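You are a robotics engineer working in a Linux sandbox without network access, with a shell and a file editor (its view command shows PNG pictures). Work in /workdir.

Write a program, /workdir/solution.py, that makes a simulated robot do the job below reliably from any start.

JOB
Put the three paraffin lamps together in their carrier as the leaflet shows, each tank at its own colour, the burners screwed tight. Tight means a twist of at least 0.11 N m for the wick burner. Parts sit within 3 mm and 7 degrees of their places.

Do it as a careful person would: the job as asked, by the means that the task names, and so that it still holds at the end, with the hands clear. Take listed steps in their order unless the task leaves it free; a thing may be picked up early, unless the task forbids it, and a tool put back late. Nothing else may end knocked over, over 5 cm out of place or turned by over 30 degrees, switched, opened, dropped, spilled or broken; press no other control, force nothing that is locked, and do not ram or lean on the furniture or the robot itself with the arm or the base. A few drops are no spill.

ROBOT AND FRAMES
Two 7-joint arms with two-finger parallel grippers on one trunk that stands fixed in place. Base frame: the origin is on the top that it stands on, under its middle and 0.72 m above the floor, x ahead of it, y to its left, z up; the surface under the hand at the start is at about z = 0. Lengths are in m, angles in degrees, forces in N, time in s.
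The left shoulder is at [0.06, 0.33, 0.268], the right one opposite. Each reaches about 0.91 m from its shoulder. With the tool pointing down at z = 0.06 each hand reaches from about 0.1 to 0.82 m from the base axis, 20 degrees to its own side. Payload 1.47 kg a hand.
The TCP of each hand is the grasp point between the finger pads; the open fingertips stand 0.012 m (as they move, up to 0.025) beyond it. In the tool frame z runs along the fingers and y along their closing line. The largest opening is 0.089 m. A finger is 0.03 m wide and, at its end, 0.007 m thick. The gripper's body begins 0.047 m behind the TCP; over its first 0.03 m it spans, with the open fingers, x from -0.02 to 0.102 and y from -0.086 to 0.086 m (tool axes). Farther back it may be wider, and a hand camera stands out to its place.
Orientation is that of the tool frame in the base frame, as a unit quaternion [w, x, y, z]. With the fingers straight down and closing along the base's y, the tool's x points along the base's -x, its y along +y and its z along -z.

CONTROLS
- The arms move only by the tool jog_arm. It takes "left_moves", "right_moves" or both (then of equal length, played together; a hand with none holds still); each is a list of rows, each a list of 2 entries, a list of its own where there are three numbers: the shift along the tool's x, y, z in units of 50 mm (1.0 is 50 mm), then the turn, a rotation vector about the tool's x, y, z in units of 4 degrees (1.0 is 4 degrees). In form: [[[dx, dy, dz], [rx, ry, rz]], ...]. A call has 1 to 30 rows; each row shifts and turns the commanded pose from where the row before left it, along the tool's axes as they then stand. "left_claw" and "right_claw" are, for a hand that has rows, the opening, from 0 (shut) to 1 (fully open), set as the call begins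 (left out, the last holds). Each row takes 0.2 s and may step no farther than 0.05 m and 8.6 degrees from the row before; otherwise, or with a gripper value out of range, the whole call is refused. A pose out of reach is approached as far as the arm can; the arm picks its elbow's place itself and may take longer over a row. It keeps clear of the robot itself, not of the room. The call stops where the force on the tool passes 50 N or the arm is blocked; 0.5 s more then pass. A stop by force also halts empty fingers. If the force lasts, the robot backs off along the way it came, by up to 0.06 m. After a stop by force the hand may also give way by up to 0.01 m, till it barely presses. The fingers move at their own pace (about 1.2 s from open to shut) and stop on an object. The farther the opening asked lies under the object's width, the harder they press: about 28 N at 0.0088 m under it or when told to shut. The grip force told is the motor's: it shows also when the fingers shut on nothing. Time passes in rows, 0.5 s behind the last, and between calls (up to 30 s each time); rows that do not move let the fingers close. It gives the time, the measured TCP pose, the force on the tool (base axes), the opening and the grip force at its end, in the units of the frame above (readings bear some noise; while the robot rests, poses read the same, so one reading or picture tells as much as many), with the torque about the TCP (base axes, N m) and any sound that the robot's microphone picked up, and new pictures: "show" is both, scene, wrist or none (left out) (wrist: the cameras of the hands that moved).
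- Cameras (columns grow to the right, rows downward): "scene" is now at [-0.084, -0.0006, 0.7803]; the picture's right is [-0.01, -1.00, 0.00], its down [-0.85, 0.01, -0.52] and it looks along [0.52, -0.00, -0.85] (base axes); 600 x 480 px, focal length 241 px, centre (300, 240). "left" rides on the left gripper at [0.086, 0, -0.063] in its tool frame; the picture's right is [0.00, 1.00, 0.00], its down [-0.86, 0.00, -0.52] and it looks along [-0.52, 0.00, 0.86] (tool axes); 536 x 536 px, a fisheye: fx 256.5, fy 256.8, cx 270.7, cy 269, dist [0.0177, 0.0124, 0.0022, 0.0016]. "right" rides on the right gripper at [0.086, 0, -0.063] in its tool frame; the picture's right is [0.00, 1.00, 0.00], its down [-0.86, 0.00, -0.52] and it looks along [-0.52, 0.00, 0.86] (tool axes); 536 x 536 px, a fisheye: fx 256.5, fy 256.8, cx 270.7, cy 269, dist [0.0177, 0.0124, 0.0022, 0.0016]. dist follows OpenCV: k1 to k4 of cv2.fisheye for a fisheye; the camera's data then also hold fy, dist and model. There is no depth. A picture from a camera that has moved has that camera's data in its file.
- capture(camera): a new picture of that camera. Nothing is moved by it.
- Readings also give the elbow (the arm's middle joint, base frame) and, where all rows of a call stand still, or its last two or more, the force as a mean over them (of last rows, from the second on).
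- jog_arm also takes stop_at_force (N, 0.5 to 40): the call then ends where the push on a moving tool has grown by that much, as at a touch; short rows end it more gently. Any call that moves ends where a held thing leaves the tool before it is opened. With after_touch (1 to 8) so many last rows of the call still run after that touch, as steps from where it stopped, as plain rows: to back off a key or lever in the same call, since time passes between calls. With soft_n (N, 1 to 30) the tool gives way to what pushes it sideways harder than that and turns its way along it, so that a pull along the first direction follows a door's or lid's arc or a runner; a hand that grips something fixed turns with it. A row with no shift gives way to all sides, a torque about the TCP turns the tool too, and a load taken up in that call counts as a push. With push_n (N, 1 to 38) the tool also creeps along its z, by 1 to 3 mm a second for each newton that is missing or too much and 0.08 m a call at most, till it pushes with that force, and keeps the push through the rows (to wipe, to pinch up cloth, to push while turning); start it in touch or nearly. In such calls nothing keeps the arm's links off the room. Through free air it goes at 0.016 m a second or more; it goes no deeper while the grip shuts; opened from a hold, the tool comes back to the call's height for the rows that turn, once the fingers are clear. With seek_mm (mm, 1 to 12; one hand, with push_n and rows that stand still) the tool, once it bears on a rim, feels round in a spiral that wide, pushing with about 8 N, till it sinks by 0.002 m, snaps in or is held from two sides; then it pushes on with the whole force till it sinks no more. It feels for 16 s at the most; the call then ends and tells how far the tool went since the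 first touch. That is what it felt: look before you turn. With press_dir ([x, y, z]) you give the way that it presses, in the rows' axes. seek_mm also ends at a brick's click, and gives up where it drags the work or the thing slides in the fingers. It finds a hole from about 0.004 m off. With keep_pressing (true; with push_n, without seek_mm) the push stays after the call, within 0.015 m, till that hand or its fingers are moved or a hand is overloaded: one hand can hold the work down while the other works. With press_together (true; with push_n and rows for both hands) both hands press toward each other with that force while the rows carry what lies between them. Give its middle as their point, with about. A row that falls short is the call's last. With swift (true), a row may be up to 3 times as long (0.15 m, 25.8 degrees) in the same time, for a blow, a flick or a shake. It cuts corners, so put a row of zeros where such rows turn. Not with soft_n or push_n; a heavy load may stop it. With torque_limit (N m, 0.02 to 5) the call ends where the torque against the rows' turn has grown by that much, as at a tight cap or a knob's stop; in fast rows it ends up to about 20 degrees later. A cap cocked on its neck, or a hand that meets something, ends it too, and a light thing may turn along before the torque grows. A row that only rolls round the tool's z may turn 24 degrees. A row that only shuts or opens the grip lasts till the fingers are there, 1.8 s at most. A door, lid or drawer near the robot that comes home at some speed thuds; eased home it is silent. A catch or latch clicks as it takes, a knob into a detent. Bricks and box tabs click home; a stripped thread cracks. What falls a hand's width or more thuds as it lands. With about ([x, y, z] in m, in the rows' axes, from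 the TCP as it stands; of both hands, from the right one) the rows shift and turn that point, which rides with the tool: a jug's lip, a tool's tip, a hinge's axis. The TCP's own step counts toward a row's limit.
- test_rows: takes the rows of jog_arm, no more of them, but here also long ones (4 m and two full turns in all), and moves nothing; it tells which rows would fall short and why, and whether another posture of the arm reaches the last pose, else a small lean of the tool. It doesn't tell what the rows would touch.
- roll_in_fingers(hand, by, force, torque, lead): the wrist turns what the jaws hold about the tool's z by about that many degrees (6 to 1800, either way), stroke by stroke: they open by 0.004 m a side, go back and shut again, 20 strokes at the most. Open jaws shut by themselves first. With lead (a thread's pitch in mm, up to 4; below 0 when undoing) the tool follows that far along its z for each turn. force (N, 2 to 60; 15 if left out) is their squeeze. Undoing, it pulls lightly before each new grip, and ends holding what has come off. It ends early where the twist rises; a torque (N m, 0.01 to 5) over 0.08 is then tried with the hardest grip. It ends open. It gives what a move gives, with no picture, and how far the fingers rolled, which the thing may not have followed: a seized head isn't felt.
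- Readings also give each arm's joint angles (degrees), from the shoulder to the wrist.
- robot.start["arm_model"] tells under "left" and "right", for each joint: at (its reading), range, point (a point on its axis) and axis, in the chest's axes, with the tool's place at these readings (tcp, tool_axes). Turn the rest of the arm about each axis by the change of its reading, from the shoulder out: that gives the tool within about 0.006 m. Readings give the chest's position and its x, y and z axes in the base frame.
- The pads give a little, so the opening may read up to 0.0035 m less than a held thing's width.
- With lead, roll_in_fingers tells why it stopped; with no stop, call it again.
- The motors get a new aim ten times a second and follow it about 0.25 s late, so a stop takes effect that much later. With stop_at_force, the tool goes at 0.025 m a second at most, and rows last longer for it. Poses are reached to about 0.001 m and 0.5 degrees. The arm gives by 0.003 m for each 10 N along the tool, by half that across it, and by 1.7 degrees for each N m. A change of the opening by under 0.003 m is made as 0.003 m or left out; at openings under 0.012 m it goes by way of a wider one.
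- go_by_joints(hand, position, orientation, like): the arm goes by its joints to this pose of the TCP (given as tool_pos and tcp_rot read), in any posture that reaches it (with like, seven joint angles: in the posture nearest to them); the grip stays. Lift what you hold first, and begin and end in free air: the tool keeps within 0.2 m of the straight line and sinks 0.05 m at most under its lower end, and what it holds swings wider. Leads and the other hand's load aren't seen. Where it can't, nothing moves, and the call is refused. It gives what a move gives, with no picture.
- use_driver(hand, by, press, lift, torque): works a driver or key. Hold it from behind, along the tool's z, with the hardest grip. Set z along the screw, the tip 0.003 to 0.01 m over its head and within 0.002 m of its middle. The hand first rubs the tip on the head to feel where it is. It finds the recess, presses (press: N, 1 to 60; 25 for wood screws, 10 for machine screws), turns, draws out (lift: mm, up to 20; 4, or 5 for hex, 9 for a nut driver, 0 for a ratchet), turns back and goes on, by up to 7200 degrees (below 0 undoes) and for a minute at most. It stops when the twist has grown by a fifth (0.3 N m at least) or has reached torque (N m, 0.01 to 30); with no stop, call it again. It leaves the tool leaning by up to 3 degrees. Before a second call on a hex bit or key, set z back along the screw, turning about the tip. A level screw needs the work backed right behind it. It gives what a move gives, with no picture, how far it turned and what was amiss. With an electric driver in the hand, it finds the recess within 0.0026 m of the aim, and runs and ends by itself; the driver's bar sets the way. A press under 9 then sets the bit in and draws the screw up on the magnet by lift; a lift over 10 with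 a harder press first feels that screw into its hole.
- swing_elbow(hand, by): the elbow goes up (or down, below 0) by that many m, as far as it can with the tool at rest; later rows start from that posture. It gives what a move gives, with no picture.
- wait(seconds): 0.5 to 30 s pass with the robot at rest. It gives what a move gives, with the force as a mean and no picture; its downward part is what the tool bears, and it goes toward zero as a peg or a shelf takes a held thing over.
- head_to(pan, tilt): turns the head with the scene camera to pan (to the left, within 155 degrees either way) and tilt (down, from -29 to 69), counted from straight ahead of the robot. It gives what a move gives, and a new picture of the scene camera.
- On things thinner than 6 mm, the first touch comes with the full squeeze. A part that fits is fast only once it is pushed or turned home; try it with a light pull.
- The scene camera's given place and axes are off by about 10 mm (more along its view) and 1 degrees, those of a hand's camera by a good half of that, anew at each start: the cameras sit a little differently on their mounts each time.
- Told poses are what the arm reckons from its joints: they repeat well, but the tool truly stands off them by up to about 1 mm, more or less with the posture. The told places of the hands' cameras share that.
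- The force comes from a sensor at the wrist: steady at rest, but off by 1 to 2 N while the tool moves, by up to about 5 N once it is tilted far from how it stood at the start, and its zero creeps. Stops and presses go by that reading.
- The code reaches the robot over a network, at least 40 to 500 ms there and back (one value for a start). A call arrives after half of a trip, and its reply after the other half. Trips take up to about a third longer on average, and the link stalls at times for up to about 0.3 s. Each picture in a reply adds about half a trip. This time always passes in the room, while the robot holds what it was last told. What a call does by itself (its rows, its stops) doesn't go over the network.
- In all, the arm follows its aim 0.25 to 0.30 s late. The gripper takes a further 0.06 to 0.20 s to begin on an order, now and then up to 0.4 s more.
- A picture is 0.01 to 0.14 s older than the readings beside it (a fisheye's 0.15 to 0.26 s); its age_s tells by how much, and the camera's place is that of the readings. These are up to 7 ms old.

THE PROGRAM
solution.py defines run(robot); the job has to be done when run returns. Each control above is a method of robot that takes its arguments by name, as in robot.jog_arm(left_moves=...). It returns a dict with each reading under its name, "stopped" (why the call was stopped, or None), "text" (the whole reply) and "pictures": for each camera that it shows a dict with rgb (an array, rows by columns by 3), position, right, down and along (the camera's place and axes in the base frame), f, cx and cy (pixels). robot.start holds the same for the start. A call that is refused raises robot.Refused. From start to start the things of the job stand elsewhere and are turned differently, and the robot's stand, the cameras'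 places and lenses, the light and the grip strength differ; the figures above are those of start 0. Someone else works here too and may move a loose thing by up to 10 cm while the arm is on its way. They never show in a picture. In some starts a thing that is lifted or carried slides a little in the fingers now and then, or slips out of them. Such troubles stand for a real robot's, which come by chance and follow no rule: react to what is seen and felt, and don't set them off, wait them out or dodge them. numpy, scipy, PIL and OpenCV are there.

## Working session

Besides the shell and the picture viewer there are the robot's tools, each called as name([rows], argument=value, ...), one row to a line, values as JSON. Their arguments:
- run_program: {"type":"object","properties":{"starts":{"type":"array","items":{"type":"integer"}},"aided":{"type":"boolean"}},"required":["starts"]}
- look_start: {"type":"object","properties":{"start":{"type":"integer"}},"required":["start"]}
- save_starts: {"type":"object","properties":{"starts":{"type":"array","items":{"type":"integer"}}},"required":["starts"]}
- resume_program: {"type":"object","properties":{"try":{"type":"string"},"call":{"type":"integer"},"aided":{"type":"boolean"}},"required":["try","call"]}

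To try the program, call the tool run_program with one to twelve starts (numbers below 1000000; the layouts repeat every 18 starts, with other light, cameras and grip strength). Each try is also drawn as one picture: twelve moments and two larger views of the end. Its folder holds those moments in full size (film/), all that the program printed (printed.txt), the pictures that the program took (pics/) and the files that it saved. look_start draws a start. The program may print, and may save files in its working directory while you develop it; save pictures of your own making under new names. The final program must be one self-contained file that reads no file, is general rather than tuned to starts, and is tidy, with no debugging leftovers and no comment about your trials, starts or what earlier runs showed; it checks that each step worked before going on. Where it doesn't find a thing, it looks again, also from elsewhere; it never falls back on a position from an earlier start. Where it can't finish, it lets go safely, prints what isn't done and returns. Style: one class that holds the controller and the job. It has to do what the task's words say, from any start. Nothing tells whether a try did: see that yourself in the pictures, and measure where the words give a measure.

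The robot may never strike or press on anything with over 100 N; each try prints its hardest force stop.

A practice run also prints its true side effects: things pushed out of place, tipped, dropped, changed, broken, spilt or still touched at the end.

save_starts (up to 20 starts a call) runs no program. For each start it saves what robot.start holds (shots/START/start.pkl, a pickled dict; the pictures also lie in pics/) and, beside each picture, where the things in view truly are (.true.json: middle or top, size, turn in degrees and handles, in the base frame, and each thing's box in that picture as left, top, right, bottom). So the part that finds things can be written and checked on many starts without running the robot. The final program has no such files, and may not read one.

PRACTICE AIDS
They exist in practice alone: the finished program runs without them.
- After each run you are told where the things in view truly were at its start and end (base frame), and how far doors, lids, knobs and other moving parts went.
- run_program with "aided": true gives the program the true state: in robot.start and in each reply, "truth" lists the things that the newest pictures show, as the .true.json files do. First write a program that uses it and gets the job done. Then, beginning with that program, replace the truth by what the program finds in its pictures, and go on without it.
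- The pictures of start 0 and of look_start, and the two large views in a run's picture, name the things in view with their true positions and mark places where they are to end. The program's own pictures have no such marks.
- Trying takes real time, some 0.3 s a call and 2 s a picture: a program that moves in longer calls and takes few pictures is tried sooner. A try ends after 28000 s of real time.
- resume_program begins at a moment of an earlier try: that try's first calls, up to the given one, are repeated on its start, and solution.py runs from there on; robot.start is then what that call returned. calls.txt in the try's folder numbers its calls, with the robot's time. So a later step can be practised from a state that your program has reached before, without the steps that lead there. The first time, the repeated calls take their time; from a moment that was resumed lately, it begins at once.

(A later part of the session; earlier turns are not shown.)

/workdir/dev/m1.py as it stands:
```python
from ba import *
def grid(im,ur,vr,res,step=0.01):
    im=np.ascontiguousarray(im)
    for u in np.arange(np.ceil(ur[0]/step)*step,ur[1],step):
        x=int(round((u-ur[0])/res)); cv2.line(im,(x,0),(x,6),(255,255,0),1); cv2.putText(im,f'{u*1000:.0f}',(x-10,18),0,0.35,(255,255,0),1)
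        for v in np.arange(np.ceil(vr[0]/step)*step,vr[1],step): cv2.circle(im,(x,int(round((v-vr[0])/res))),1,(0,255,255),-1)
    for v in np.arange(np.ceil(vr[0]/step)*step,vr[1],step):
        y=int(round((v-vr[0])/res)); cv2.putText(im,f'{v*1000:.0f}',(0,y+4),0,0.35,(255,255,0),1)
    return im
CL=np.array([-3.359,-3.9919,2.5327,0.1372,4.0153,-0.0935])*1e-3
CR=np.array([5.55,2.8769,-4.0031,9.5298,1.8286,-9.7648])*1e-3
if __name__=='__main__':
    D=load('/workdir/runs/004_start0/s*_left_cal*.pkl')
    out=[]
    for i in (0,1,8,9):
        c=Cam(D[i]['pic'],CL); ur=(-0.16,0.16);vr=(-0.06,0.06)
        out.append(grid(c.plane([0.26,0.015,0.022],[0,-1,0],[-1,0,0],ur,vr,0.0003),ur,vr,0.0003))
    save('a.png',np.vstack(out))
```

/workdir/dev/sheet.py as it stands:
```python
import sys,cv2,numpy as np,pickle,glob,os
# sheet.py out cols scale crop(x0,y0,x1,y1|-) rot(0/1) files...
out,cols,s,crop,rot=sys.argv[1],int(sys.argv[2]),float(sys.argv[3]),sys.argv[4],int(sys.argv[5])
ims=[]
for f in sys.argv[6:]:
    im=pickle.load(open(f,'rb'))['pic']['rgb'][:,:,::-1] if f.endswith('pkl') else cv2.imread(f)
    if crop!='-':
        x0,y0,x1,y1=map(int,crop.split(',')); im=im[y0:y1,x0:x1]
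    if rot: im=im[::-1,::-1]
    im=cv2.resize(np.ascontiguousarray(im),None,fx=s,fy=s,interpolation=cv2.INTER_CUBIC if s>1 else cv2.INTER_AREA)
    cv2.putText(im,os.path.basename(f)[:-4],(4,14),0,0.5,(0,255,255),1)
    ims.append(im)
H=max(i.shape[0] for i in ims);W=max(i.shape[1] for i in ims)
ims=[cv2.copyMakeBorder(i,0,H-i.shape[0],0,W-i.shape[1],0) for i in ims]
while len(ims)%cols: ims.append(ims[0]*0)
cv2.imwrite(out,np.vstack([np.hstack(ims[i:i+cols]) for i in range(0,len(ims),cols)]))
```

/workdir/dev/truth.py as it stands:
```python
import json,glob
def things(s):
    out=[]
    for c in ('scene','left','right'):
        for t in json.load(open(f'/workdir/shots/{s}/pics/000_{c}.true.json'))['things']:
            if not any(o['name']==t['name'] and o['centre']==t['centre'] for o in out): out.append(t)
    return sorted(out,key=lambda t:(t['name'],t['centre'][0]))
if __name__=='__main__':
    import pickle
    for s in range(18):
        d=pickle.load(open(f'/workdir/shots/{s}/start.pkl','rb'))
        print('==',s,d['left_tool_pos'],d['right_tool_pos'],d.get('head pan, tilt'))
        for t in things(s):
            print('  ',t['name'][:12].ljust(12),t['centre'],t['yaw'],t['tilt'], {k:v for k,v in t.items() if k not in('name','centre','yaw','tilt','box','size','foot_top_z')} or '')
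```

resume_program(try="007_start0", call=84, aided=true)

```text
start 0: the program ran to its end; ended at 315 s after 70 calls; force stops 0; side effects: none; picture: runs/008_start0/film.png
truly, at the start (base frame, m): lamp carrier middle [0.26, 0.015, 0.026], turned -90.0 degrees; red lamp tank middle [0.314, 0.414, 0.031], turned -92.0 degrees; flame dome middle [0.192, -0.513, 0.013], turned -21.0 degrees; glass chimney middle [0.58, -0.29, 0.048], turned 160.0 degrees; reflector middle [0.211, -0.387, 0.055], turned -90.0 degrees; green lamp tank middle [0.462, 0.446, 0.028], turned -31.0 degrees; flame dome middle [0.433, -0.49, 0.013], turned 162.0 degrees; glass chimney middle [0.3, -0.303, 0.056], turned -90.0 degrees; reflector middle [0.299, -0.387, 0.055], turned -90.0 degrees; blue lamp tank middle [0.182, 0.399, 0.031], turned 72.0 degrees; flame dome middle [0.311, -0.483, 0.013], turned 126.0 degrees; glass chimney middle [0.388, -0.303, 0.056], turned -90.0 degrees; reflector middle [0.387, -0.387, 0.055], turned -90.0 degrees; wick burner middle [0.221, 0.318, 0.041], turned -92.0 degrees; wick burner middle [0.305, 0.252, 0.019], turned 115.0 degrees; wick burner middle [0.403, 0.367, 0.024], turned 145.0 degrees
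truly, at the end (base frame, m): lamp carrier middle [0.26, 0.017, 0.026], turned -90.0 degrees; red lamp tank middle [0.261, 0.112, 0.037], turned -89.0 degrees; flame dome middle [0.192, -0.513, 0.013], turned -21.0 degrees; glass chimney middle [0.58, -0.29, 0.048], turned 160.0 degrees; reflector middle [0.21, -0.387, 0.055], turned -90.0 degrees; green lamp tank middle [0.462, 0.446, 0.028], turned -31.0 degrees; flame dome middle [0.433, -0.49, 0.013], turned 162.0 degrees; glass chimney middle [0.256, 0.111, 0.119], turned 0.0 degrees; reflector middle [0.285, 0.113, 0.082], turned -89.0 degrees; flame dome middle [0.257, 0.112, 0.084], turned 126.0 degrees; glass chimney middle [0.387, -0.303, 0.056], turned -90.0 degrees; reflector middle [0.386, -0.387, 0.055], turned -90.0 degrees; wick burner middle [0.256, 0.112, 0.063], turned -1.0 degrees; wick burner middle [0.305, 0.252, 0.019], turned 117.0 degrees; wick burner middle [0.403, 0.367, 0.024], turned 145.0 degrees; burner board middle [0.311, 0.366, 0.019], turned -92.0 degrees
n row 11 (right hand): the force on the tool changed by as much as was asked; the commanded pose now lies on the row's line, as far along as the tool got
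lower t 295.4 p [0.2563, 0.1132, 0.1724] F [-0.8, 0.0, 0.6] T [0.02, -0.13, 0.01] w 0.0296 27.8 [("right joints allow a turn about the tool's z of", [290.0, -60.0]), ('hardest press of base, trunk or arm so far', '55 N'), ('stops so far', 1)] stopped in row 11 (right hand): the force on the tool changed by as much as was asked; the commanded pose now lies on the row's line, as far along as the tool got
 t 296.5 p [0.2563, 0.1132, 0.1724] F [-0.9, 0.1, 0.4] T [0.0, -0.14, 0.02] w 0.0296 28.2 [('hardest press of base, trunk or arm so far', '55 N'), ('stops so far', 1)] 
     red lamp tank [0.261, 0.112, 0.037] -89.0 0 [0.014, 0.06]
     glass chimney [0.58, -0.29, 0.048] 160.0 0 [0.0, 0.096]
     glass chimney [0.256, 0.113, 0.119] 0.0 1 [0.071, 0.168]
     glass chimney [0.387, -0.303, 0.056] -90.0 0 [0.008, 0.104]
     red lamp tank [0.261, 0.112, 0.037] -89.0 0 [0.014, 0.06]
     flame dome [0.192, -0.513, 0.013] -21.0 0 [0.0, 0.025]
     glass chimney [0.58, -0.29, 0.048] 160.0 0 [0.0, 0.096]
     reflector [0.21, -0.387, 0.055] -90.0 1 [0.008, 0.101]
     flame dome [0.433, -0.49, 0.013] 162.0 0 [0.0, 0.025]
     glass chimney [0.256, 0.111, 0.119] 0.0 0 [0.071, 0.167]
     reflector [0.285, 0.113, 0.082] -89.0 5 [0.036, 0.129]
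     flame dome [0.257, 0.112, 0.084] 126.0 0 [0.071, 0.096]
     glass chimney [0.387, -0.303, 0.056] -90.0 0 [0.008, 0.104]
     reflector [0.386, -0.387, 0.055] -90.0 1 [0.008, 0.101]
     wick burner [0.256, 0.112, 0.063] -1.0 0 [0.033, 0.093]
     wick burner [0.305, 0.252, 0.019] 117.0 74 [-0.01, 0.048]
     wick burner [0.403, 0.367, 0.024] 145.0 62 [-0.012, 0.061]
goto right [0.168 0.11  0.207] [ 81.  -3.   4. 126. -24.  57. -82.] [73.3, -3.0, 11.2, 125.9, -23.0, 57.4, -82.8] 2.0 [0.2663 0.5    0.0482]
goto right [ 0.35 -0.2   0.35] [ 30. -31.  -4. 125.  -2.  86. -64.] [29.9, -31.1, -4.1, 125.6, -2.1, 85.4, -63.5] 2.8 [ 0.3  0.7 -0.2]
goto right [ 0.35   -0.4674  0.3391] [ -5. -37.   1. 137. -30.  79. -89.] [-4.5, -37.4, 0.2, 136.7, -30.1, 79.7, -89.1] 1.6 [ 0.      0.2859 -0.0533]
goto right [ 0.35   -0.4294  0.2734] [ 12. -28.   7. 149. -51.  86. -55.] [11.7, -28.1, 7.6, 148.9, -50.4, 85.8, -55.6] 2.6 [-0.1     0.6702 -0.5193]
goto right [ 0.35 -0.47  0.36] [ -18.  -30.   -6.  123.   -3.   87. -113.] [-16.2, -29.9, -6.9, 122.7, -3.4, 87.2, -112.1] 2.3 [ 0.5 -0.2  0.5]
```

```bash
cd /workdir/runs/008_start0; cat printed.txt | cut -c1-330 | head -70; ls; python /workdir/dev/sheet.py /workdir/view/a.png 4 0.75 - 0 $(ls s0*.pkl | head -16)
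```

```text
goto right [ 0.3  -0.1   0.25] [ 45. -28.  -1. 140.  -0.  68. -46.] [46.2, -27.9, -2.1, 139.7, -1.2, 68.2, -45.3] 2.3 [ 0.3 -0.6 -0.1]
goto right [ 0.2752 -0.3733  0.1851] [   4.  -55.  -14.  164.  -12.   70. -150.] [4.2, -55.1, -14.5, 164.7, -12.4, 69.8, -149.7] 2.9 [-0.4189 -0.03   -0.6   ]
goto right [ 0.299  -0.387   0.1825] [ -13.  -45.   -0.  162.   -0.   64. -103.] [-12.0, -45.5, -1.3, 161.7, -1.1, 63.7, -102.2] 2.1 [0.2    0.     0.3186]
at t 233.7 p [0.2991, -0.3864, 0.0923] F [-0.7, -0.4, 0.0] T [0.07, -0.11, 0.02] w 0.0248 0.1 [("right joints allow a turn about the tool's z of", [320.0, -120.0]), ('hardest press of base, trunk or arm so far', '55 N'), ('stops so far', 1)] 
grip t 235.4 p [0.2993, -0.3864, 0.0924] F [-0.3, -0.5, 0.0] T [0.07, -0.11, 0.02] w 0.0032 25.1 [("right joints allow a turn about the tool's z of", [320.0, -120.0]), ('hardest press of base, trunk or arm so far', '55 N'), ('stops so far', 1)] 
lifted t 237.2 p [0.2987, -0.3876, 0.193] F [-0.7, 0.1, -0.3] T [-0.01, -0.11, 0.01] w 0.0032 24.6 [("right joints allow a turn about the tool's z of", [350.0, -140.0]), ('hardest press of base, trunk or arm so far', '55 N'), ('stops so far', 1)] 
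goto right [ 0.25 -0.05  0.24] [ 43. -27.  12. 140.   6.  66. -39.] [42.6, -26.8, 11.7, 139.9, 5.7, 66.5, -39.4] 2.6 [-0.6  0.4  0.3]
goto left [0.25   0.0507 0.2327] [ 20. -50.  12. 171.  80.  57.  72.] [20.5, -50.3, 11.4, 171.2, 80.1, 56.5, 71.8] 2.6 [ 0.3     0.1492 -0.2297]
goto left [0.3  0.38 0.3 ] [-33. -49.  14. 143.  11.  85. 155.] [-34.0, -49.5, 14.5, 143.0, 11.1, 85.5, 154.8] 2.5 [0.  0.7 0. ]
goto right [0.2883 0.113  0.19  ] [ 60.   8.   3. 114.  -0.  58. -27.] [53.5, 7.7, 9.6, 114.2, -1.4, 58.2, -26.2] 1.6 [-0.1  0.3 -0.1]
STOPPED jog_arm stopped in row 18 (right hand): the force on the tool changed by as much as was asked; the commanded pose now lies on the row's line, as far along as the tool got
lower t 261.2 p [0.2886, 0.113, 0.1202] F [-1.0, 0.0, 0.7] T [0.0, -0.09, 0.01] w 0.0032 25.5 [("right joints allow a turn about the tool's z of", [210.0, -150.0]), ('hardest press of base, trunk or arm so far', '55 N'), ('stops so far', 1)] stopped in row 18 (right hand): the force on the tool changed by as much as was asked; t
 t 262.3 p [0.2886, 0.1131, 0.1202] F [-0.9, -0.1, 0.6] T [-0.01, -0.09, 0.01] w 0.0032 25.1 [('hardest press of base, trunk or arm so far', '55 N'), ('stops so far', 1)] 
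     red lamp tank [0.261, 0.112, 0.037] -89.0 0 [0.014, 0.06]
     reflector [0.21, -0.387, 0.055] -90.0 1 [0.008, 0.101]
     reflector [0.288, 0.113, 0.083] -90.0 0 [0.036, 0.129]
     reflector [0.386, -0.387, 0.055] -90.0 1 [0.008, 0.101]
     red lamp tank [0.261, 0.112, 0.037] -89.0 0 [0.014, 0.06]
     reflector [0.21, -0.387, 0.055] -90.0 1 [0.008, 0.101]
     reflector [0.285, 0.113, 0.082] -89.0 5 [0.036, 0.129]
     reflector [0.386, -0.387, 0.055] -90.0 1 [0.008, 0.101]
goto right [ 0.3  -0.1   0.25] [ 48. -28.  -3. 140.  -2.  68. -45.] [47.5, -28.1, -3.2, 139.7, -1.6, 68.2, -44.9] 2.0 [-0.1 -0.2 -0.2]
goto right [ 0.3    -0.303   0.1986] [ 12. -48.  -5. 160.  -4.  68. -80.] [12.6, -47.8, -5.4, 160.0, -4.4, 67.7, -79.2] 2.0 [-0.3     0.     -0.3187]
at t 271.7 p [0.3003, -0.3034, 0.109] F [-0.6, -0.2, 0.2] T [0.04, -0.1, 0.02] w 0.0508 0.1 [("right joints allow a turn about the tool's z of", [300.0, -140.0]), ('hardest press of base, trunk or arm so far', '55 N'), ('stops so far', 1)] 
grip t 273.2 p [0.3003, -0.3034, 0.1091] F [-0.6, -0.2, 0.2] T [0.02, -0.11, 0.02] w 0.0296 28.1 [("right joints allow a turn about the tool's z of", [300.0, -140.0]), ('hardest press of base, trunk or arm so far', '55 N'), ('stops so far', 1)] 
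lifted t 275.3 p [0.3002, -0.3023, 0.2483] F [-0.8, -0.2, -0.5] T [0.04, -0.13, 0.01] w 0.0296 28.2 [("right joints allow a turn about the tool's z of", [250.0, -180.0]), ('hardest press of base, trunk or arm so far', '55 N'), ('stops so far', 1)] 
goto right [ 0.25 -0.05  0.24] [ 48. -26.   7. 140.   3.  66. -37.] [47.6, -26.4, 7.3, 140.1, 3.7, 66.1, -37.4] 2.1 [-0.6  0.9 -0.3]
goto left [0.25   0.0507 0.2327] [ 22. -50.  11. 171.  80.  56.  72.] [22.0, -50.2, 10.2, 171.3, 79.8, 55.5, 71.6] 2.5 [-0.2     0.2492 -0.1297]
goto left [0.3  0.38 0.3 ] [-32. -49.  13. 143.  10.  85. 156.] [-33.4, -49.1, 14.4, 142.8, 10.7, 85.5, 155.3] 2.5 [0.5 0.3 0.4]
goto right [0.2563 0.113  0.25  ] [  67.    2.   -1.  111.    0.   67. -114.] [66.5, 1.9, -0.3, 111.1, -0.1, 66.8, -113.6] 1.6 [-0.6 -0.1 -0.4]
STOPPED jog_arm stopped in row 11 (right hand): the force on the tool changed by as much as was asked; the commanded pose now lies on the row's line, as far along as the tool got
lower t 295.4 p [0.2563, 0.1132, 0.1724] F [-0.8, 0.0, 0.6] T [0.02, -0.13, 0.01] w 0.0296 27.8 [("right joints allow a turn about the tool's z of", [290.0, -60.0]), ('hardest press of base, trunk or arm so far', '55 N'), ('stops so far', 1)] stopped in row 11 (right hand): the force on the tool changed by as much as was asked; 
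 t 296.5 p [0.2563, 0.1132, 0.1724] F [-0.9, 0.1, 0.4] T [0.0, -0.14, 0.02] w 0.0296 28.2 [('hardest press of base, trunk or arm so far', '55 N'), ('stops so far', 1)] 
     red lamp tank [0.261, 0.112, 0.037] -89.0 0 [0.014, 0.06]
     glass chimney [0.58, -0.29, 0.048] 160.0 0 [0.0, 0.096]
     glass chimney [0.256, 0.113, 0.119] 0.0 1 [0.071, 0.168]
     glass chimney [0.387, -0.303, 0.056] -90.0 0 [0.008, 0.104]
     red lamp tank [0.261, 0.112, 0.037] -89.0 0 [0.014, 0.06]
     flame dome [0.192, -0.513, 0.013] -21.0 0 [0.0, 0.025]
     glass chimney [0.58, -0.29, 0.048] 160.0 0 [0.0, 0.096]
     reflector [0.21, -0.387, 0.055] -90.0 1 [0.008, 0.101]
     flame dome [0.433, -0.49, 0.013] 162.0 0 [0.0, 0.025]
     glass chimney [0.256, 0.111, 0.119] 0.0 0 [0.071, 0.167]
     reflector [0.285, 0.113, 0.082] -89.0 5 [0.036, 0.129]
     flame dome [0.257, 0.112, 0.084] 126.0 0 [0.071, 0.096]
     glass chimney [0.387, -0.303, 0.056] -90.0 0 [0.008, 0.104]
     reflector [0.386, -0.387, 0.055] -90.0 1 [0.008, 0.101]
     wick burner [0.256, 0.112, 0.063] -1.0 0 [0.033, 0.093]
     wick burner [0.305, 0.252, 0.019] 117.0 74 [-0.01, 0.048]
     wick burner [0.403, 0.367, 0.024] 145.0 62 [-0.012, 0.061]
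goto right [0.168 0.11  0.207] [ 81.  -3.   4. 126. -24.  57. -82.] [73.3, -3.0, 11.2, 125.9, -23.0, 57.4, -82.8] 2.0 [0.2663 0.5    0.0482]
goto right [ 0.35 -0.2   0.35] [ 30. -31.  -4. 125.  -2.  86. -64.] [29.9, -31.1, -4.1, 125.6, -2.1, 85.4, -63.5] 2.8 [ 0.3  0.7 -0.2]
goto right [ 0.35   -0.4674  0.3391] [ -5. -37.   1. 137. -30.  79. -89.] [-4.5, -37.4, 0.2, 136.7, -30.1, 79.7, -89.1] 1.6 [ 0.      0.2859 -0.0533]
goto right [ 0.35   -0.4294  0.2734] [ 12. -28.   7. 149. -51.  86. -55.] [11.7, -28.1, 7.6, 148.9, -50.4, 85.8, -55.6] 2.6 [-0.1     0.6702 -0.5193]
goto right [ 0.35 -0.47  0.36] [ -18.  -30.   -6.  123.   -3.   87. -113.] [-16.2, -29.9, -6.9, 122.7, -3.4, 87.2, -112.1] 2.3 [ 0.5 -0.2  0.5]
calls.txt
film
film.png
pics
printed.txt
s000_right_refl.pkl
s001_right_refl_held.pkl
s002_left_refl_side.pkl
s003_left_refl_side90.pkl
s004_right_refl_over.pkl
s005_right_refl_in.pkl
s006_right_refl_left.pkl
s007_right_chim_held.pkl
s008_left_chim_side.pkl
s009_left_chim_side90.pkl
s010_right_chim_over.pkl
s011_right_chim_over2.pkl
s012_right_chim_in.pkl
s013_right_chim_left.pkl
s014_right_lamp.pkl
s015_right_sill.pkl
s016_right_sill.pkl
s017_right_sill.pkl
solution.py
```

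View /workdir/view/a.png

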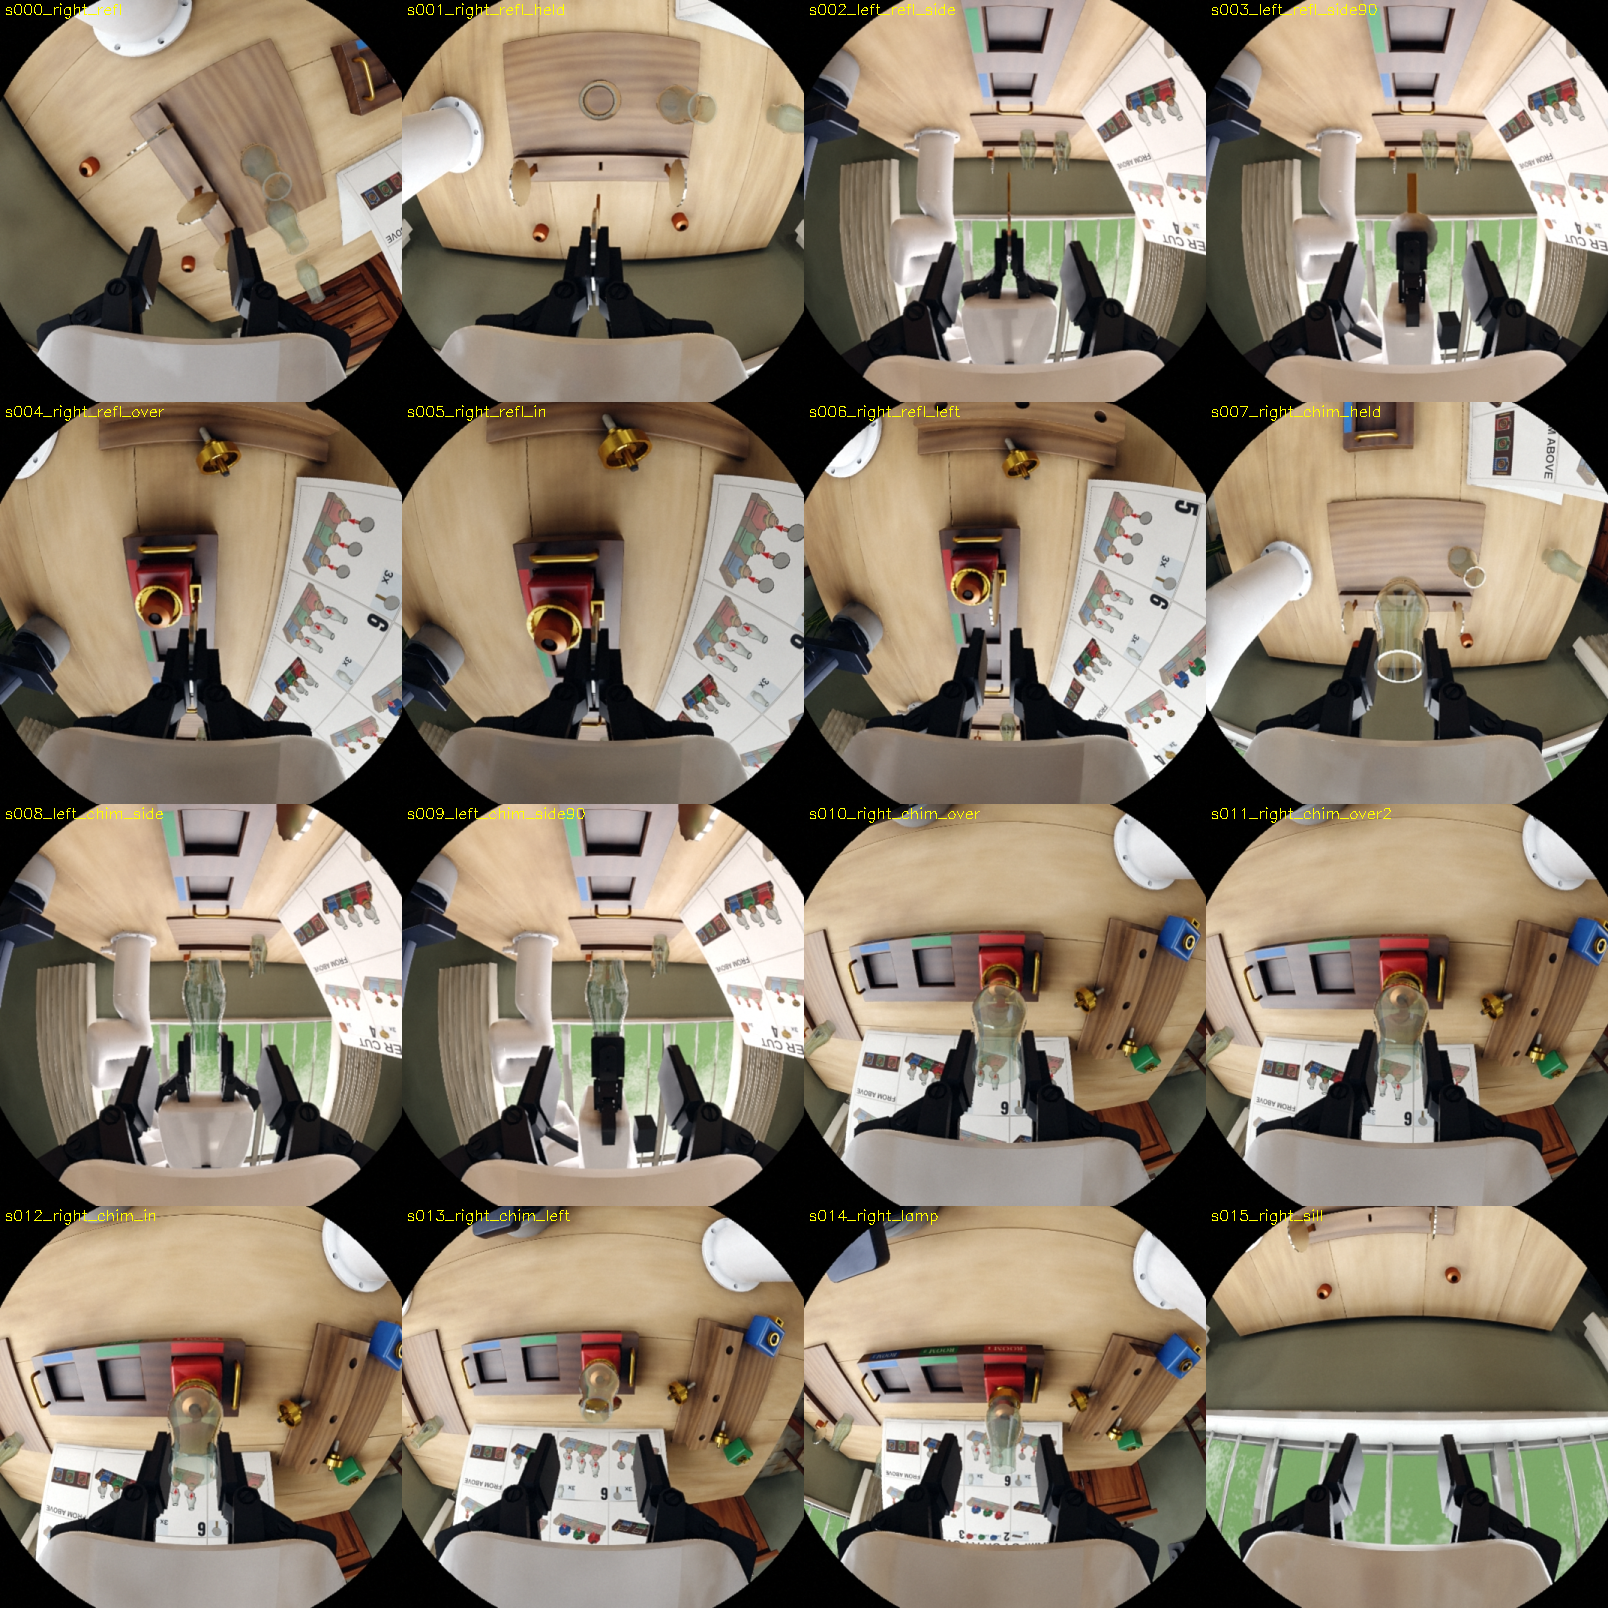

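View /workdir/runs/008_start0/film.png

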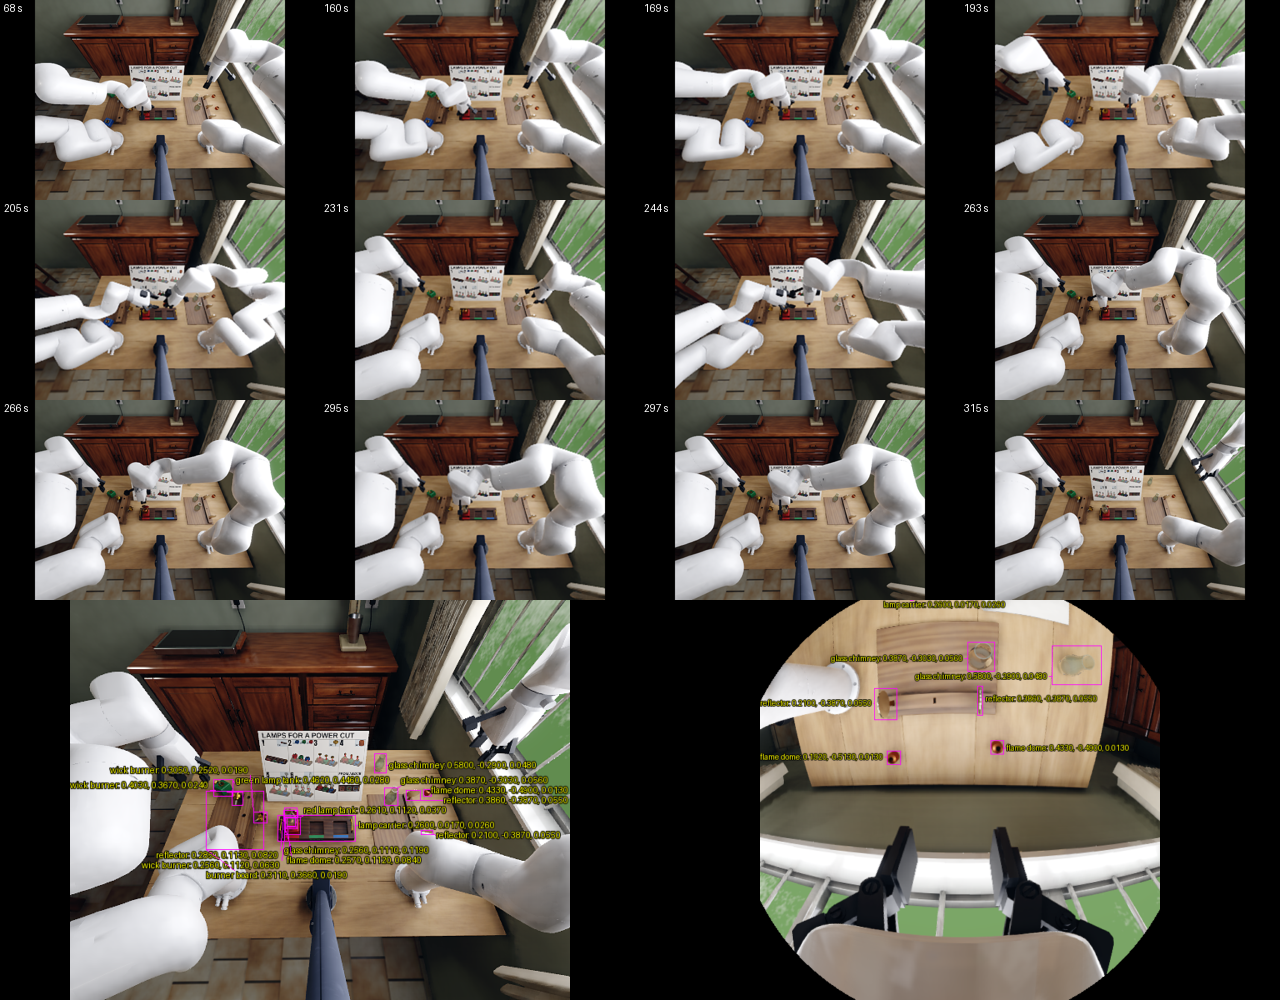

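```bash
cd /workdir/dev; cat cal0.py; cat m2.py; cat m3.py; ls ../runs/00[3467]_start0/*.pkl | sed 's/.*runs.//' | tr '\n' ' '
```

```text
import numpy as np
CL=np.array([-0.003601, -0.003705, 0.001494, -1.8e-05, 0.005797, -0.004393])
CR=np.array([0.005632, 0.002696, -0.004495, 0.008748, 0.002081, -0.009886])
from m1 import *
from scipy.ndimage import map_coordinates
def strip_pts(g):
    # g: x,y,yaw,z,pitch,halfw,v0,v1 ; returns points and outward normals
    x,y,yaw,z,pitch,hw,v0,v1=g
    P=[];N=[]
    for k in(-1,0,1):
        for t in np.linspace(-0.85,0.85,12):
            P+=[[-v0,k*pitch+t*hw],[-v1,k*pitch+t*hw]];N+=[[1,0],[-1,0]]
        for t in np.linspace(0.3,0.7,4):
            for sgn in(-1,1): P.append([-(v0+t*(v1-v0)),k*pitch+sgn*hw]);N.append([0,sgn])
    c,s=np.cos(yaw),np.sin(yaw);M=np.array([[c,-s],[s,c]])
    P=np.array(P)@M.T+[x,y];N=np.array(N)@M.T
    return np.c_[P,np.full(len(P),z)],np.c_[N,np.zeros(len(N))]
def edges(c,P,N,reach):
    uv=c.proj(P);T=np.cross(N,[0,0,1]);t=c.proj(P+T*1e-4)-uv;t/=np.linalg.norm(t,axis=1)[:,None]
    n=np.c_[-t[:,1],t[:,0]];n*=np.sign(((c.proj(P+N*1e-4)-uv)*n).sum(1))[:,None]
    s=np.arange(-reach-2,reach+2.01,0.25);S=uv[:,None]+s[None,:,None]*n[:,None]
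    im=c.rgb.astype(np.float32)
    pr=np.stack([map_coordinates(im[...,k],[S[...,1],S[...,0]],order=1) for k in range(3)],-1)
    ch=pr-pr.mean(-1,keepdims=True)
    d=np.linalg.norm(ch[:,8:]-ch[:,:-8],axis=-1);ss=s[4:-4]
    i=d.argmax(1);w=np.maximum(d-0.5*d.max(1,keepdims=True),0)*(np.abs(ss[None]-ss[i][:,None])<2)
    off=(w*ss).sum(1)/np.maximum(w.sum(1),1e-6)
    ok=(d.max(1)>20)&(handmask()[np.clip(uv[:,1].astype(int),0,535),np.clip(uv[:,0].astype(int),0,535)]>0)
    return uv+off[:,None]*n,n,ok
if __name__=='__main__':
  for h,C0 in(('left',CL),('right',CR)):
   for src in('cam','tool'):
    D=load(f'/workdir/runs/004_start0/s*_{h}_cal*.pkl');cams=[Cam(d['pic'],C0) for d in D]
    if src=='tool':
        for c,d in zip(cams,D):
            R=q2m(d['last'][h+'_tcp_rot']); p=np.array(d['last'][h+'_tool_pos'])
            c.p0=p+R@[0.0864,0,-0.0632]; c.R0=R@np.array([[0,1,0],[-0.8556,0,-0.5176],[-0.5176,0,0.8556]]).T
    x=np.r_[C0,0.26,0.015,0,0.027,0.097,0.0295,0.0375,0.049]
    for reach in(4,2,2):
        P,N=strip_pts(x[6:]);E=[edges(c.set(x[:6]),P,N,reach) for c in cams]
        def fun(x,sep=False):
            P,N=strip_pts(x[6:]);r=[(((c.set(x[:6]).proj(P)-e[0])*e[1]).sum(1))[e[2]] for c,e in zip(cams,E)]
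            return r if sep else np.concatenate(r)
        x=least_squares(fun,x,loss='cauchy',f_scale=0.5,x_scale=1e-3).x
    print(h,src,(x*1e3).round(2));print([round(float(np.median(np.abs(r))),2) for r in fun(x,True)])
    for c,e in zip(cams,E):
        def f2(d):
            g=x[6:].copy();g[:4]+=d;return (((c.proj(strip_pts(g)[0])-e[0])*e[1]).sum(1))[e[2]]
        r=least_squares(f2,np.zeros(4),loss='cauchy',f_scale=0.5,x_scale=1e-3);print('   ',(r.x*1e3).round(2),np.median(np.abs(r.fun)).round(2))
from m2 import *
def fitcal(pat,C0):
    D=load(pat);cams=[Cam(d['pic'],C0) for d in D]
    G=np.array([0.26,0.015,0,0.0285,0.096,0.029,0.0372,0.0484]);x=np.r_[C0,G[:4]]
    for reach in(4,2,2):
        P,N=strip_pts(np.r_[x[6:],G[4:]]);E=[edges(c.set(x[:6]),P,N,reach) for c in cams]
        def fun(x):
            P,N=strip_pts(np.r_[x[6:],G[4:]]);return np.concatenate([(((c.set(x[:6]).proj(P)-e[0])*e[1]).sum(1))[e[2]] for c,e in zip(cams,E)])
        x=least_squares(fun,x,loss='cauchy',f_scale=0.5,x_scale=1e-3).x
    return x
if __name__=='__main__':
    a=fitcal('/workdir/runs/004_start0/s*_left_cal*.pkl',CL);b=fitcal('/workdir/runs/004_start0/s*_right_cal*.pkl',CR);print(a*1e3,b*1e3,sep='\n')
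    open('cal0.py','w').write(f'import numpy as np\nCL=np.array({a[:6].round(6).tolist()})\nCR=np.array({b[:6].round(6).tolist()})\n')
003_start0/s000_left_leaf0.pkl 003_start0/s001_left_leaf1.pkl 003_start0/s002_left_leaf2.pkl 003_start0/s003_left_leaf3.pkl 003_start0/s004_left_leaf4.pkl 003_start0/s005_left_leaf5.pkl 003_start0/s006_left_car0.pkl 003_start0/s007_left_car1.pkl 003_start0/s008_left_red0.pkl 003_start0/s009_left_red1.pkl 003_start0/s010_left_red2.pkl 003_start0/s011_left_red3.pkl 003_start0/s012_left_bur0.pkl 003_start0/s013_left_bur1.pkl 003_start0/s014_left_bur2.pkl 003_start0/s015_left_bur3.pkl 003_start0/s016_left_bur4.pkl 003_start0/s017_left_bur5.pkl 003_start0/s018_right_chim0.pkl 003_start0/s019_right_chim1.pkl 003_start0/s020_right_refl0.pkl 003_start0/s021_right_dome0.pkl 003_start0/s022_right_dome1.pkl 003_start0/s023_right_chim2.pkl 004_start0/s000_left_settle.pkl 004_start0/s001_left_settle.pkl 004_start0/s002_left_settle.pkl 004_start0/s003_left_settle.pkl 004_start0/s004_left_cal0.pkl 004_start0/s005_left_cal1.pkl 004_start0/s006_left_cal2.pkl 004_start0/s007_left_cal3.pkl 004_start0/s008_left_cal4.pkl 004_start0/s009_left_cal5.pkl 004_start0/s010_left_cal6.pkl 004_start0/s011_left_cal7.pkl 004_start0/s012_left_cal8.pkl 004_start0/s013_left_cal9.pkl 004_start0/s014_right_cal0.pkl 004_start0/s015_right_cal1.pkl 004_start0/s016_right_cal2.pkl 004_start0/s017_right_cal3.pkl 004_start0/s018_right_cal4.pkl 004_start0/s019_right_cal5.pkl 004_start0/s020_right_cal6.pkl 004_start0/s021_right_cal7.pkl 004_start0/s022_right_cal8.pkl 004_start0/s023_right_cal9.pkl 004_start0/s024_right_grip_front.pkl 004_start0/s025_right_grip_front0.054.pkl 004_start0/s026_left_own0.054.pkl 004_start0/s027_right_grip_front0.03.pkl 004_start0/s028_left_own0.03.pkl 004_start0/s029_right_grip_front0.0.pkl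 004_start0/s030_left_own0.0.pkl 004_start0/s031_right_grip_side.pkl 004_start0/s032_scene_grip.pkl 004_start0/s033_right_grip_45.pkl 004_start0/t_show.pkl 006_start0/s000_left_tank_held.pkl 006_start0/s001_left_tank_over.pkl 006_start0/s002_left_tank_in.pkl 006_start0/s003_left_burner_held.pkl 006_start0/s004_right_burner_side.pkl 006_start0/s005_right_burner_side90.pkl 006_start0/s006_left_burner_over.pkl 006_start0/s007_left_burner_in.pkl 007_start0/s000_left_done.pkl 007_start0/s001_right_dome_held.pkl 007_start0/s002_left_dome_side.pkl 007_start0/s003_left_dome_side90.pkl 007_start0/s004_left_dome_under.pkl 007_start0/s005_right_dome_over.pkl 007_start0/s006_right_dome_in.pkl 007_start0/s007_right_dome_left.pkl 
```

```bash
cd /workdir/dev; python truth.py | cut -c1-70 | awk '{ if ($1=="==") printf "\n%s %s |", $1,$2; else {gsub(/[\[\],]/,""); n=substr($0,4,12); gsub(/ +$/,"",n); $0=substr($0,16); printf " %s(%s,%s,%s;%d,%d)", substr(n,1,3),$1*1000,$2*1000,$3*1000,$4,$5} }'; echo; python -c "
from truth import *
for t in things(0): print(t)" | cut -c1-200
```

```text
== 0 | blu(182,399,31;72,0) fla(192,-513,13;-21,0) fla(311,-483,13;126,0) fla(433,-490,13;162,0) gla(300,-303,56;-90,0) gla(388,-303,56;-90,0) gla(580,-290,48;160,0) gre(462,446,28;-31,10) lam(260,15,26;-90,0) red(314,414,31;-92,0) ref(211,-387,55;-90,1) ref(299,-387,55;-90,1) ref(387,-387,55;-90,1) wic(221,318,41;-92,0) wic(305,252,19;115,74) wic(403,367,24;145,62)
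== 1 | blu(240,330,31;-28,0) fla(162,-457,13;163,0) fla(173,-355,13;162,0) fla(599,-293,13;150,0) gla(270,-568,48;150,0) gla(350,-353,56;-90,0) gla(426,-341,56;165,0) gre(488,362,29;29,11) lam(310,-35,26;-90,0) red(491,471,23;-101,0) ref(261,-437,55;-90,1) ref(349,-437,55;-90,1) ref(437,-437,55;-90,1) wic(262,243,41;-90,0) wic(341,293,24;66,62) wic(491,232,19;-129,74)
== 2 | blu(288,487,31;176,0) fla(244,-414,13;-11,0) fla(326,-127,13;-41,0) fla(400,14,13;66,0) gla(178,-327,48;64,0) gla(350,-253,56;-90,0) gla(442,-263,56;-33,0) gre(599,485,23;-67,0) lam(310,65,26;-90,0) red(413,548,23;-132,0) ref(261,-337,55;-90,1) ref(349,-337,55;-90,1) ref(437,-337,55;-90,1) wic(262,343,41;-90,0) wic(389,400,24;141,62) wic(505,386,16;75,62)
== 3 | blu(206,567,29;103,12) fla(344,-68,13;166,0) fla(349,38,13;172,0) fla(465,-335,13;154,0) gla(56,-220,48;139,0) gla(300,-203,56;-90,0) gla(455,-404,48;34,0) gre(449,572,29;43,15) lam(260,115,26;-90,0) red(322,581,27;-26,9) ref(211,-287,55;-90,1) ref(299,-287,55;-90,1) ref(387,-287,55;-90,1) wic(234,400,41;-89,0) wic(322,401,41;-89,0) wic(492,401,16;54,62)
== 4 | blu(246,418,31;-168,0) fla(195,-538,13;-89,0) fla(359,-75,13;-20,0) fla(569,-300,13;16,0) gla(212,-303,56;-90,0) gla(300,-303,56;-90,0) gla(499,-481,48;0,0) gre(450,398,31;17,0) lam(260,15,26;-90,0) red(325,410,31;-92,0) ref(211,-387,55;-90,1) ref(299,-387,55;-90,1) ref(387,-387,55;-90,1) wic(233,314,41;-92,0) wic(321,311,41;-92,0) wic(348,224,16;109,62)
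== 5 | blu(176,523,31;143,0) fla(200,-206,21;47,0) fla(288,-75,13;-10,0) fla(523,-222,13;97,0) gla(217,-381,48;-69,0) gla(300,-203,56;-90,0) gla(551,-317,48;-43,0) gre(397,488,31;-20,0) lam(260,115,26;-90,0) red(285,500,31;-91,0) ref(211,-287,55;-90,1) ref(299,-287,55;-90,1) ref(387,-287,55;-90,1) wic(194,402,41;-91,0) wic(325,341,19;103,74) wic(370,399,41;-91,0)
== 6 | blu(227,328,31;-92,0) fla(201,-644,13;-40,0) fla(349,-208,13;168,0) fla(466,-598,13;-36,0) gla(119,-618,48;-169,0) gla(300,-403,56;-90,0) gla(567,-443,48;47,0) gre(457,313,28;-26,11) lam(260,-85,26;-90,0) red(315,325,31;-92,0) ref(211,-487,55;-90,1) ref(299,-487,55;-90,1) ref(387,-487,55;-90,1) wic(223,228,41;-92,0) wic(372,113,16;11,62) wic(399,222,41;-92,0)
== 7 | blu(284,336,31;-170,0) fla(357,-582,13;3,0) fla(395,-285,13;83,0) fla(437,-400,21;-130,0) gla(147,-593,48;3,0) gla(350,-403,56;-90,0) gla(628,-537,48;27,0) gre(492,350,29;144,13) lam(310,-85,26;-90,0) red(387,425,23;-20,0) ref(261,-487,55;-90,1) ref(349,-487,55;-90,1) ref(437,-487,55;-90,1) wic(262,193,41;-90,0) wic(350,193,41;-90,0) wic(507,138,16;-32,62)
== 8 | blu(209,390,31;92,0) fla(134,-459,13;67,0) fla(200,-548,13;-79,0) fla(338,-284,21;57,0) gla(300,-353,56;-90,0) gla(530,-327,48;112,0) gla(532,-401,48;100,0) gre(452,343,27;-108,10) lam(260,-35,26;-90,0) red(301,343,31;-90,0) ref(211,-437,55;-90,1) ref(299,-437,55;-90,1) ref(387,-437,55;-90,1) wic(184,293,24;33,62) wic(329,133,16;-170,62) wic(388,243,41;-90,0)
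== 9 | blu(239,372,31;-54,0) fla(195,-408,13;103,0) fla(399,15,13;-117,0) fla(564,-388,13;49,0) gla(260,-524,48;-169,0) gla(350,-353,56;-90,0) gla(378,-234,48;-48,0) gre(502,416,26;-75,12) lam(310,-35,26;-90,0) red(352,383,31;-81,0) ref(261,-437,55;-90,1) ref(349,-437,55;-90,1) ref(437,-437,55;-90,1) wic(278,270,41;-81,0) wic(425,179,16;-104,62) wic(498,277,19;-116,75)
== 10 | blu(249,466,30;-125,11) fla(320,-476,13;169,0) fla(410,-133,13;73,0) fla(571,-239,13;138,0) gla(131,-491,48;144,0) gla(350,-303,56;-90,0) gla(426,-288,56;178,0) gre(461,416,31;-172,0) lam(310,15,26;-90,0) red(374,430,31;-121,0) ref(261,-387,55;-90,1) ref(349,-387,55;-90,1) ref(437,-387,55;-90,1) wic(264,305,41;-89,0) wic(379,256,20;-25,83) wic(509,382,16;-157,62)
== 11 | blu(223,422,31;158,13) fla(374,-572,13;164,0) fla(414,-313,21;50,0) fla(453,-516,13;-34,0) gla(350,-353,56;-90,0) gla(523,-529,48;98,0) gla(556,-396,48;-73,0) gre(579,273,23;-155,0) lam(315,-37,26;-90,0) red(355,441,27;-47,8) ref(261,-437,55;-90,1) ref(349,-437,55;-90,1) ref(437,-437,55;-90,1) wic(240,264,41;-93,0) wic(328,260,41;-93,0) wic(384,313,24;127,62)
== 12 | blu(199,513,31;31,0) fla(179,-404,13;-99,0) fla(265,-145,21;-171,0) fla(356,-226,21;-127,0) gla(65,-222,48;175,0) gla(300,-203,56;-90,0) gla(555,-279,48;-37,0) gre(448,504,28;-22,10) lam(260,115,26;-90,0) red(301,496,31;-90,0) ref(211,-287,55;-90,1) ref(299,-287,55;-90,1) ref(387,-287,55;-90,1) wic(200,443,24;-114,62) wic(294,441,24;-108,62) wic(454,414,16;75,62)
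== 13 | blu(159,555,29;157,12) fla(266,-103,17;-160,25) fla(350,-73,13;175,0) fla(440,-145,17;89,22) gla(300,-203,56;-90,0) gla(334,-380,48;125,0) gla(537,-214,20;-87,98) gre(413,485,31;100,0) lam(260,115,26;-90,0) red(299,513,31;-92,0) ref(211,-287,55;-90,1) ref(299,-287,55;-90,1) ref(387,-287,55;-90,1) wic(207,415,41;-92,0) wic(276,361,19;169,75) wic(432,369,19;-83,75)
== 14 | blu(237,336,31;-84,0) fla(184,-386,13;-76,0) fla(371,-556,13;122,0) fla(571,-363,13;-124,0) gla(350,-353,56;-90,0) gla(525,-449,48;126,0) gla(599,-529,48;37,0) gre(490,416,27;71,11) lam(310,-35,26;-90,0) red(358,468,23;131,0) ref(261,-437,55;-90,1) ref(349,-437,55;-90,1) ref(437,-437,55;-90,1) wic(262,243,41;-90,0) wic(378,293,24;161,62) wic(492,201,16;-49,62)
== 15 | blu(75,178,23;-8,0) fla(141,-586,13;58,0) fla(363,-431,21;-110,0) fla(398,-706,13;37,0) gla(194,-674,48;-70,0) gla(300,-503,56;-90,0) gla(463,-708,48;-15,0) gre(517,169,23;-168,0) lam(260,-185,26;-90,0) red(270,241,31;51,0) ref(211,-587,55;-90,1) ref(299,-587,55;-90,1) ref(387,-587,55;-90,1) wic(212,93,41;-90,0) wic(300,93,41;-90,0) wic(346,139,24;-176,62)
== 16 | blu(300,519,23;-7,0) fla(318,-420,21;102,0) fla(406,-97,13;106,0) fla(512,-374,13;-125,0) gla(343,-306,56;-88,0) gla(353,-233,56;-34,0) gla(586,-367,48;-19,0) gre(457,468,28;130,8) lam(310,15,26;-90,0) red(311,404,31;-26,0) ref(257,-394,55;-88,1) ref(345,-390,55;-88,1) ref(433,-387,55;-88,1) wic(244,342,24;-65,62) wic(350,293,41;-90,0) wic(523,346,16;-67,62)
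== 17 | blu(247,419,28;165,8) fla(175,-450,13;-87,0) fla(289,-350,21;-45,0) fla(404,-295,21;-42,0) gla(350,-353,56;-90,0) gla(399,-150,48;-82,0) gla(586,-311,21;-67,98) gre(511,333,27;-132,8) lam(310,-35,26;-90,0) red(398,412,28;-2,16) ref(261,-437,55;-90,1) ref(349,-437,55;-90,1) ref(437,-437,55;-90,1) wic(240,299,24;54,62) wic(350,243,41;-90,0) wic(438,243,41;-90,0)
{'name': 'blue lamp tank', 'centre': [0.182, 0.399, 0.031], 'size': [0.054, 0.064, 0.046], 'yaw': 72.0, 'tilt': 0, 'foot_top_z': [0.008, 0.054], 'box': [165, 282, 190, 306]}
{'name': 'flame dome', 'centre': [0.192, -0.513, 0.013], 'size': [0.027, 0.027, 0.025], 'yaw': -21.0, 'tilt': 0, 'foot_top_z': [0.0, 0.025]}
{'name': 'flame dome', 'centre': [0.311, -0.483, 0.013], 'size': [0.027, 0.027, 0.025], 'yaw': 126.0, 'tilt': 0, 'foot_top_z': [0.0, 0.025], 'box': [431, 255, 442, 264]}
{'name': 'flame dome', 'centre': [0.433, -0.49, 0.013], 'size': [0.027, 0.027, 0.025], 'yaw': 162.0, 'tilt': 0, 'foot_top_z': [0.0, 0.025], 'box': [424, 227, 433, 235]}
{'name': 'glass chimney', 'centre': [0.3, -0.303, 0.056], 'size': [0.048, 0.046, 0.096], 'yaw': -90.0, 'tilt': 0, 'foot_top_z': [0.008, 0.104], 'box': [382, 246, 400, 267]}
{'name': 'glass chimney', 'centre': [0.388, -0.303, 0.056], 'size': [0.048, 0.046, 0.096], 'yaw': -90.0, 'tilt': 0, 'foot_top_z': [0.008, 0.104], 'box': [377, 223, 394, 246]}
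{'name': 'glass chimney', 'centre': [0.58, -0.29, 0.048], 'size': [0.048, 0.046, 0.096], 'yaw': 160.0, 'tilt': 0, 'foot_top_z': [0.0, 0.096], 'box': [365, 185, 379, 207]}
{'name': 'green lamp tank', 'centre': [0.462, 0.446, 0.028], 'size': [0.054, 0.064, 0.046], 'yaw': -31.0, 'tilt': 10, 'foot_top_z': [-0.001, 0.057], 'box': [172, 215, 195, 235]}
{'name': 'lamp carrier', 'centre': [0.26, 0.015, 0.026], 'size': [0.3, 0.1, 0.052], 'yaw': -90.0, 'tilt': 0, 'foot_top_z': [0.0, 0.052], 'box': [250, 258, 342, 289]}
{'name': 'red lamp tank', 'centre': [0.314, 0.414, 0.031], 'size': [0.054, 0.064, 0.046], 'yaw': -92.0, 'tilt': 0, 'foot_top_z': [0.008, 0.054], 'box': [168, 248, 192, 269]}
{'name': 'reflector', 'centre': [0.211, -0.387, 0.055], 'size': [0.054, 0.003, 0.093], 'yaw': -90.0, 'tilt': 1, 'foot_top_z': [0.008, 0.101], 'box': [416, 276, 435, 285]}
{'name': 'reflector', 'centre': [0.299, -0.387, 0.055], 'size': [0.054, 0.003, 0.093], 'yaw': -90.0, 'tilt': 1, 'foot_top_z': [0.008, 0.101], 'box': [409, 250, 427, 261]}
{'name': 'reflector', 'centre': [0.387, -0.387, 0.055], 'size': [0.054, 0.003, 0.093], 'yaw': -90.0, 'tilt': 1, 'foot_top_z': [0.008, 0.101], 'box': [403, 228, 420, 240]}
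{'name': 'wick burner', 'centre': [0.221, 0.318, 0.041], 'size': [0.043, 0.043, 0.06], 'yaw': -92.0, 'tilt': 0, 'foot_top_z': [0.011, 0.071], 'box': [193, 274, 208, 288]}
{'name': 'wick burner', 'centre': [0.305, 0.252, 0.019], 'size': [0.043, 0.043, 0.06], 'yaw': 115.0, 'tilt': 74, 'foot_top_z': [-0.01, 0.048], 'box': [220, 254, 236, 267]}
{'name': 'wick burner', 'centre': [0.403, 0.367, 0.024], 'size': [0.043, 0.043, 0.06], 'yaw': 145.0, 'tilt': 62, 'foot_top_z': [-0.012, 0.061], 'box': [194, 230, 207, 246]}
```

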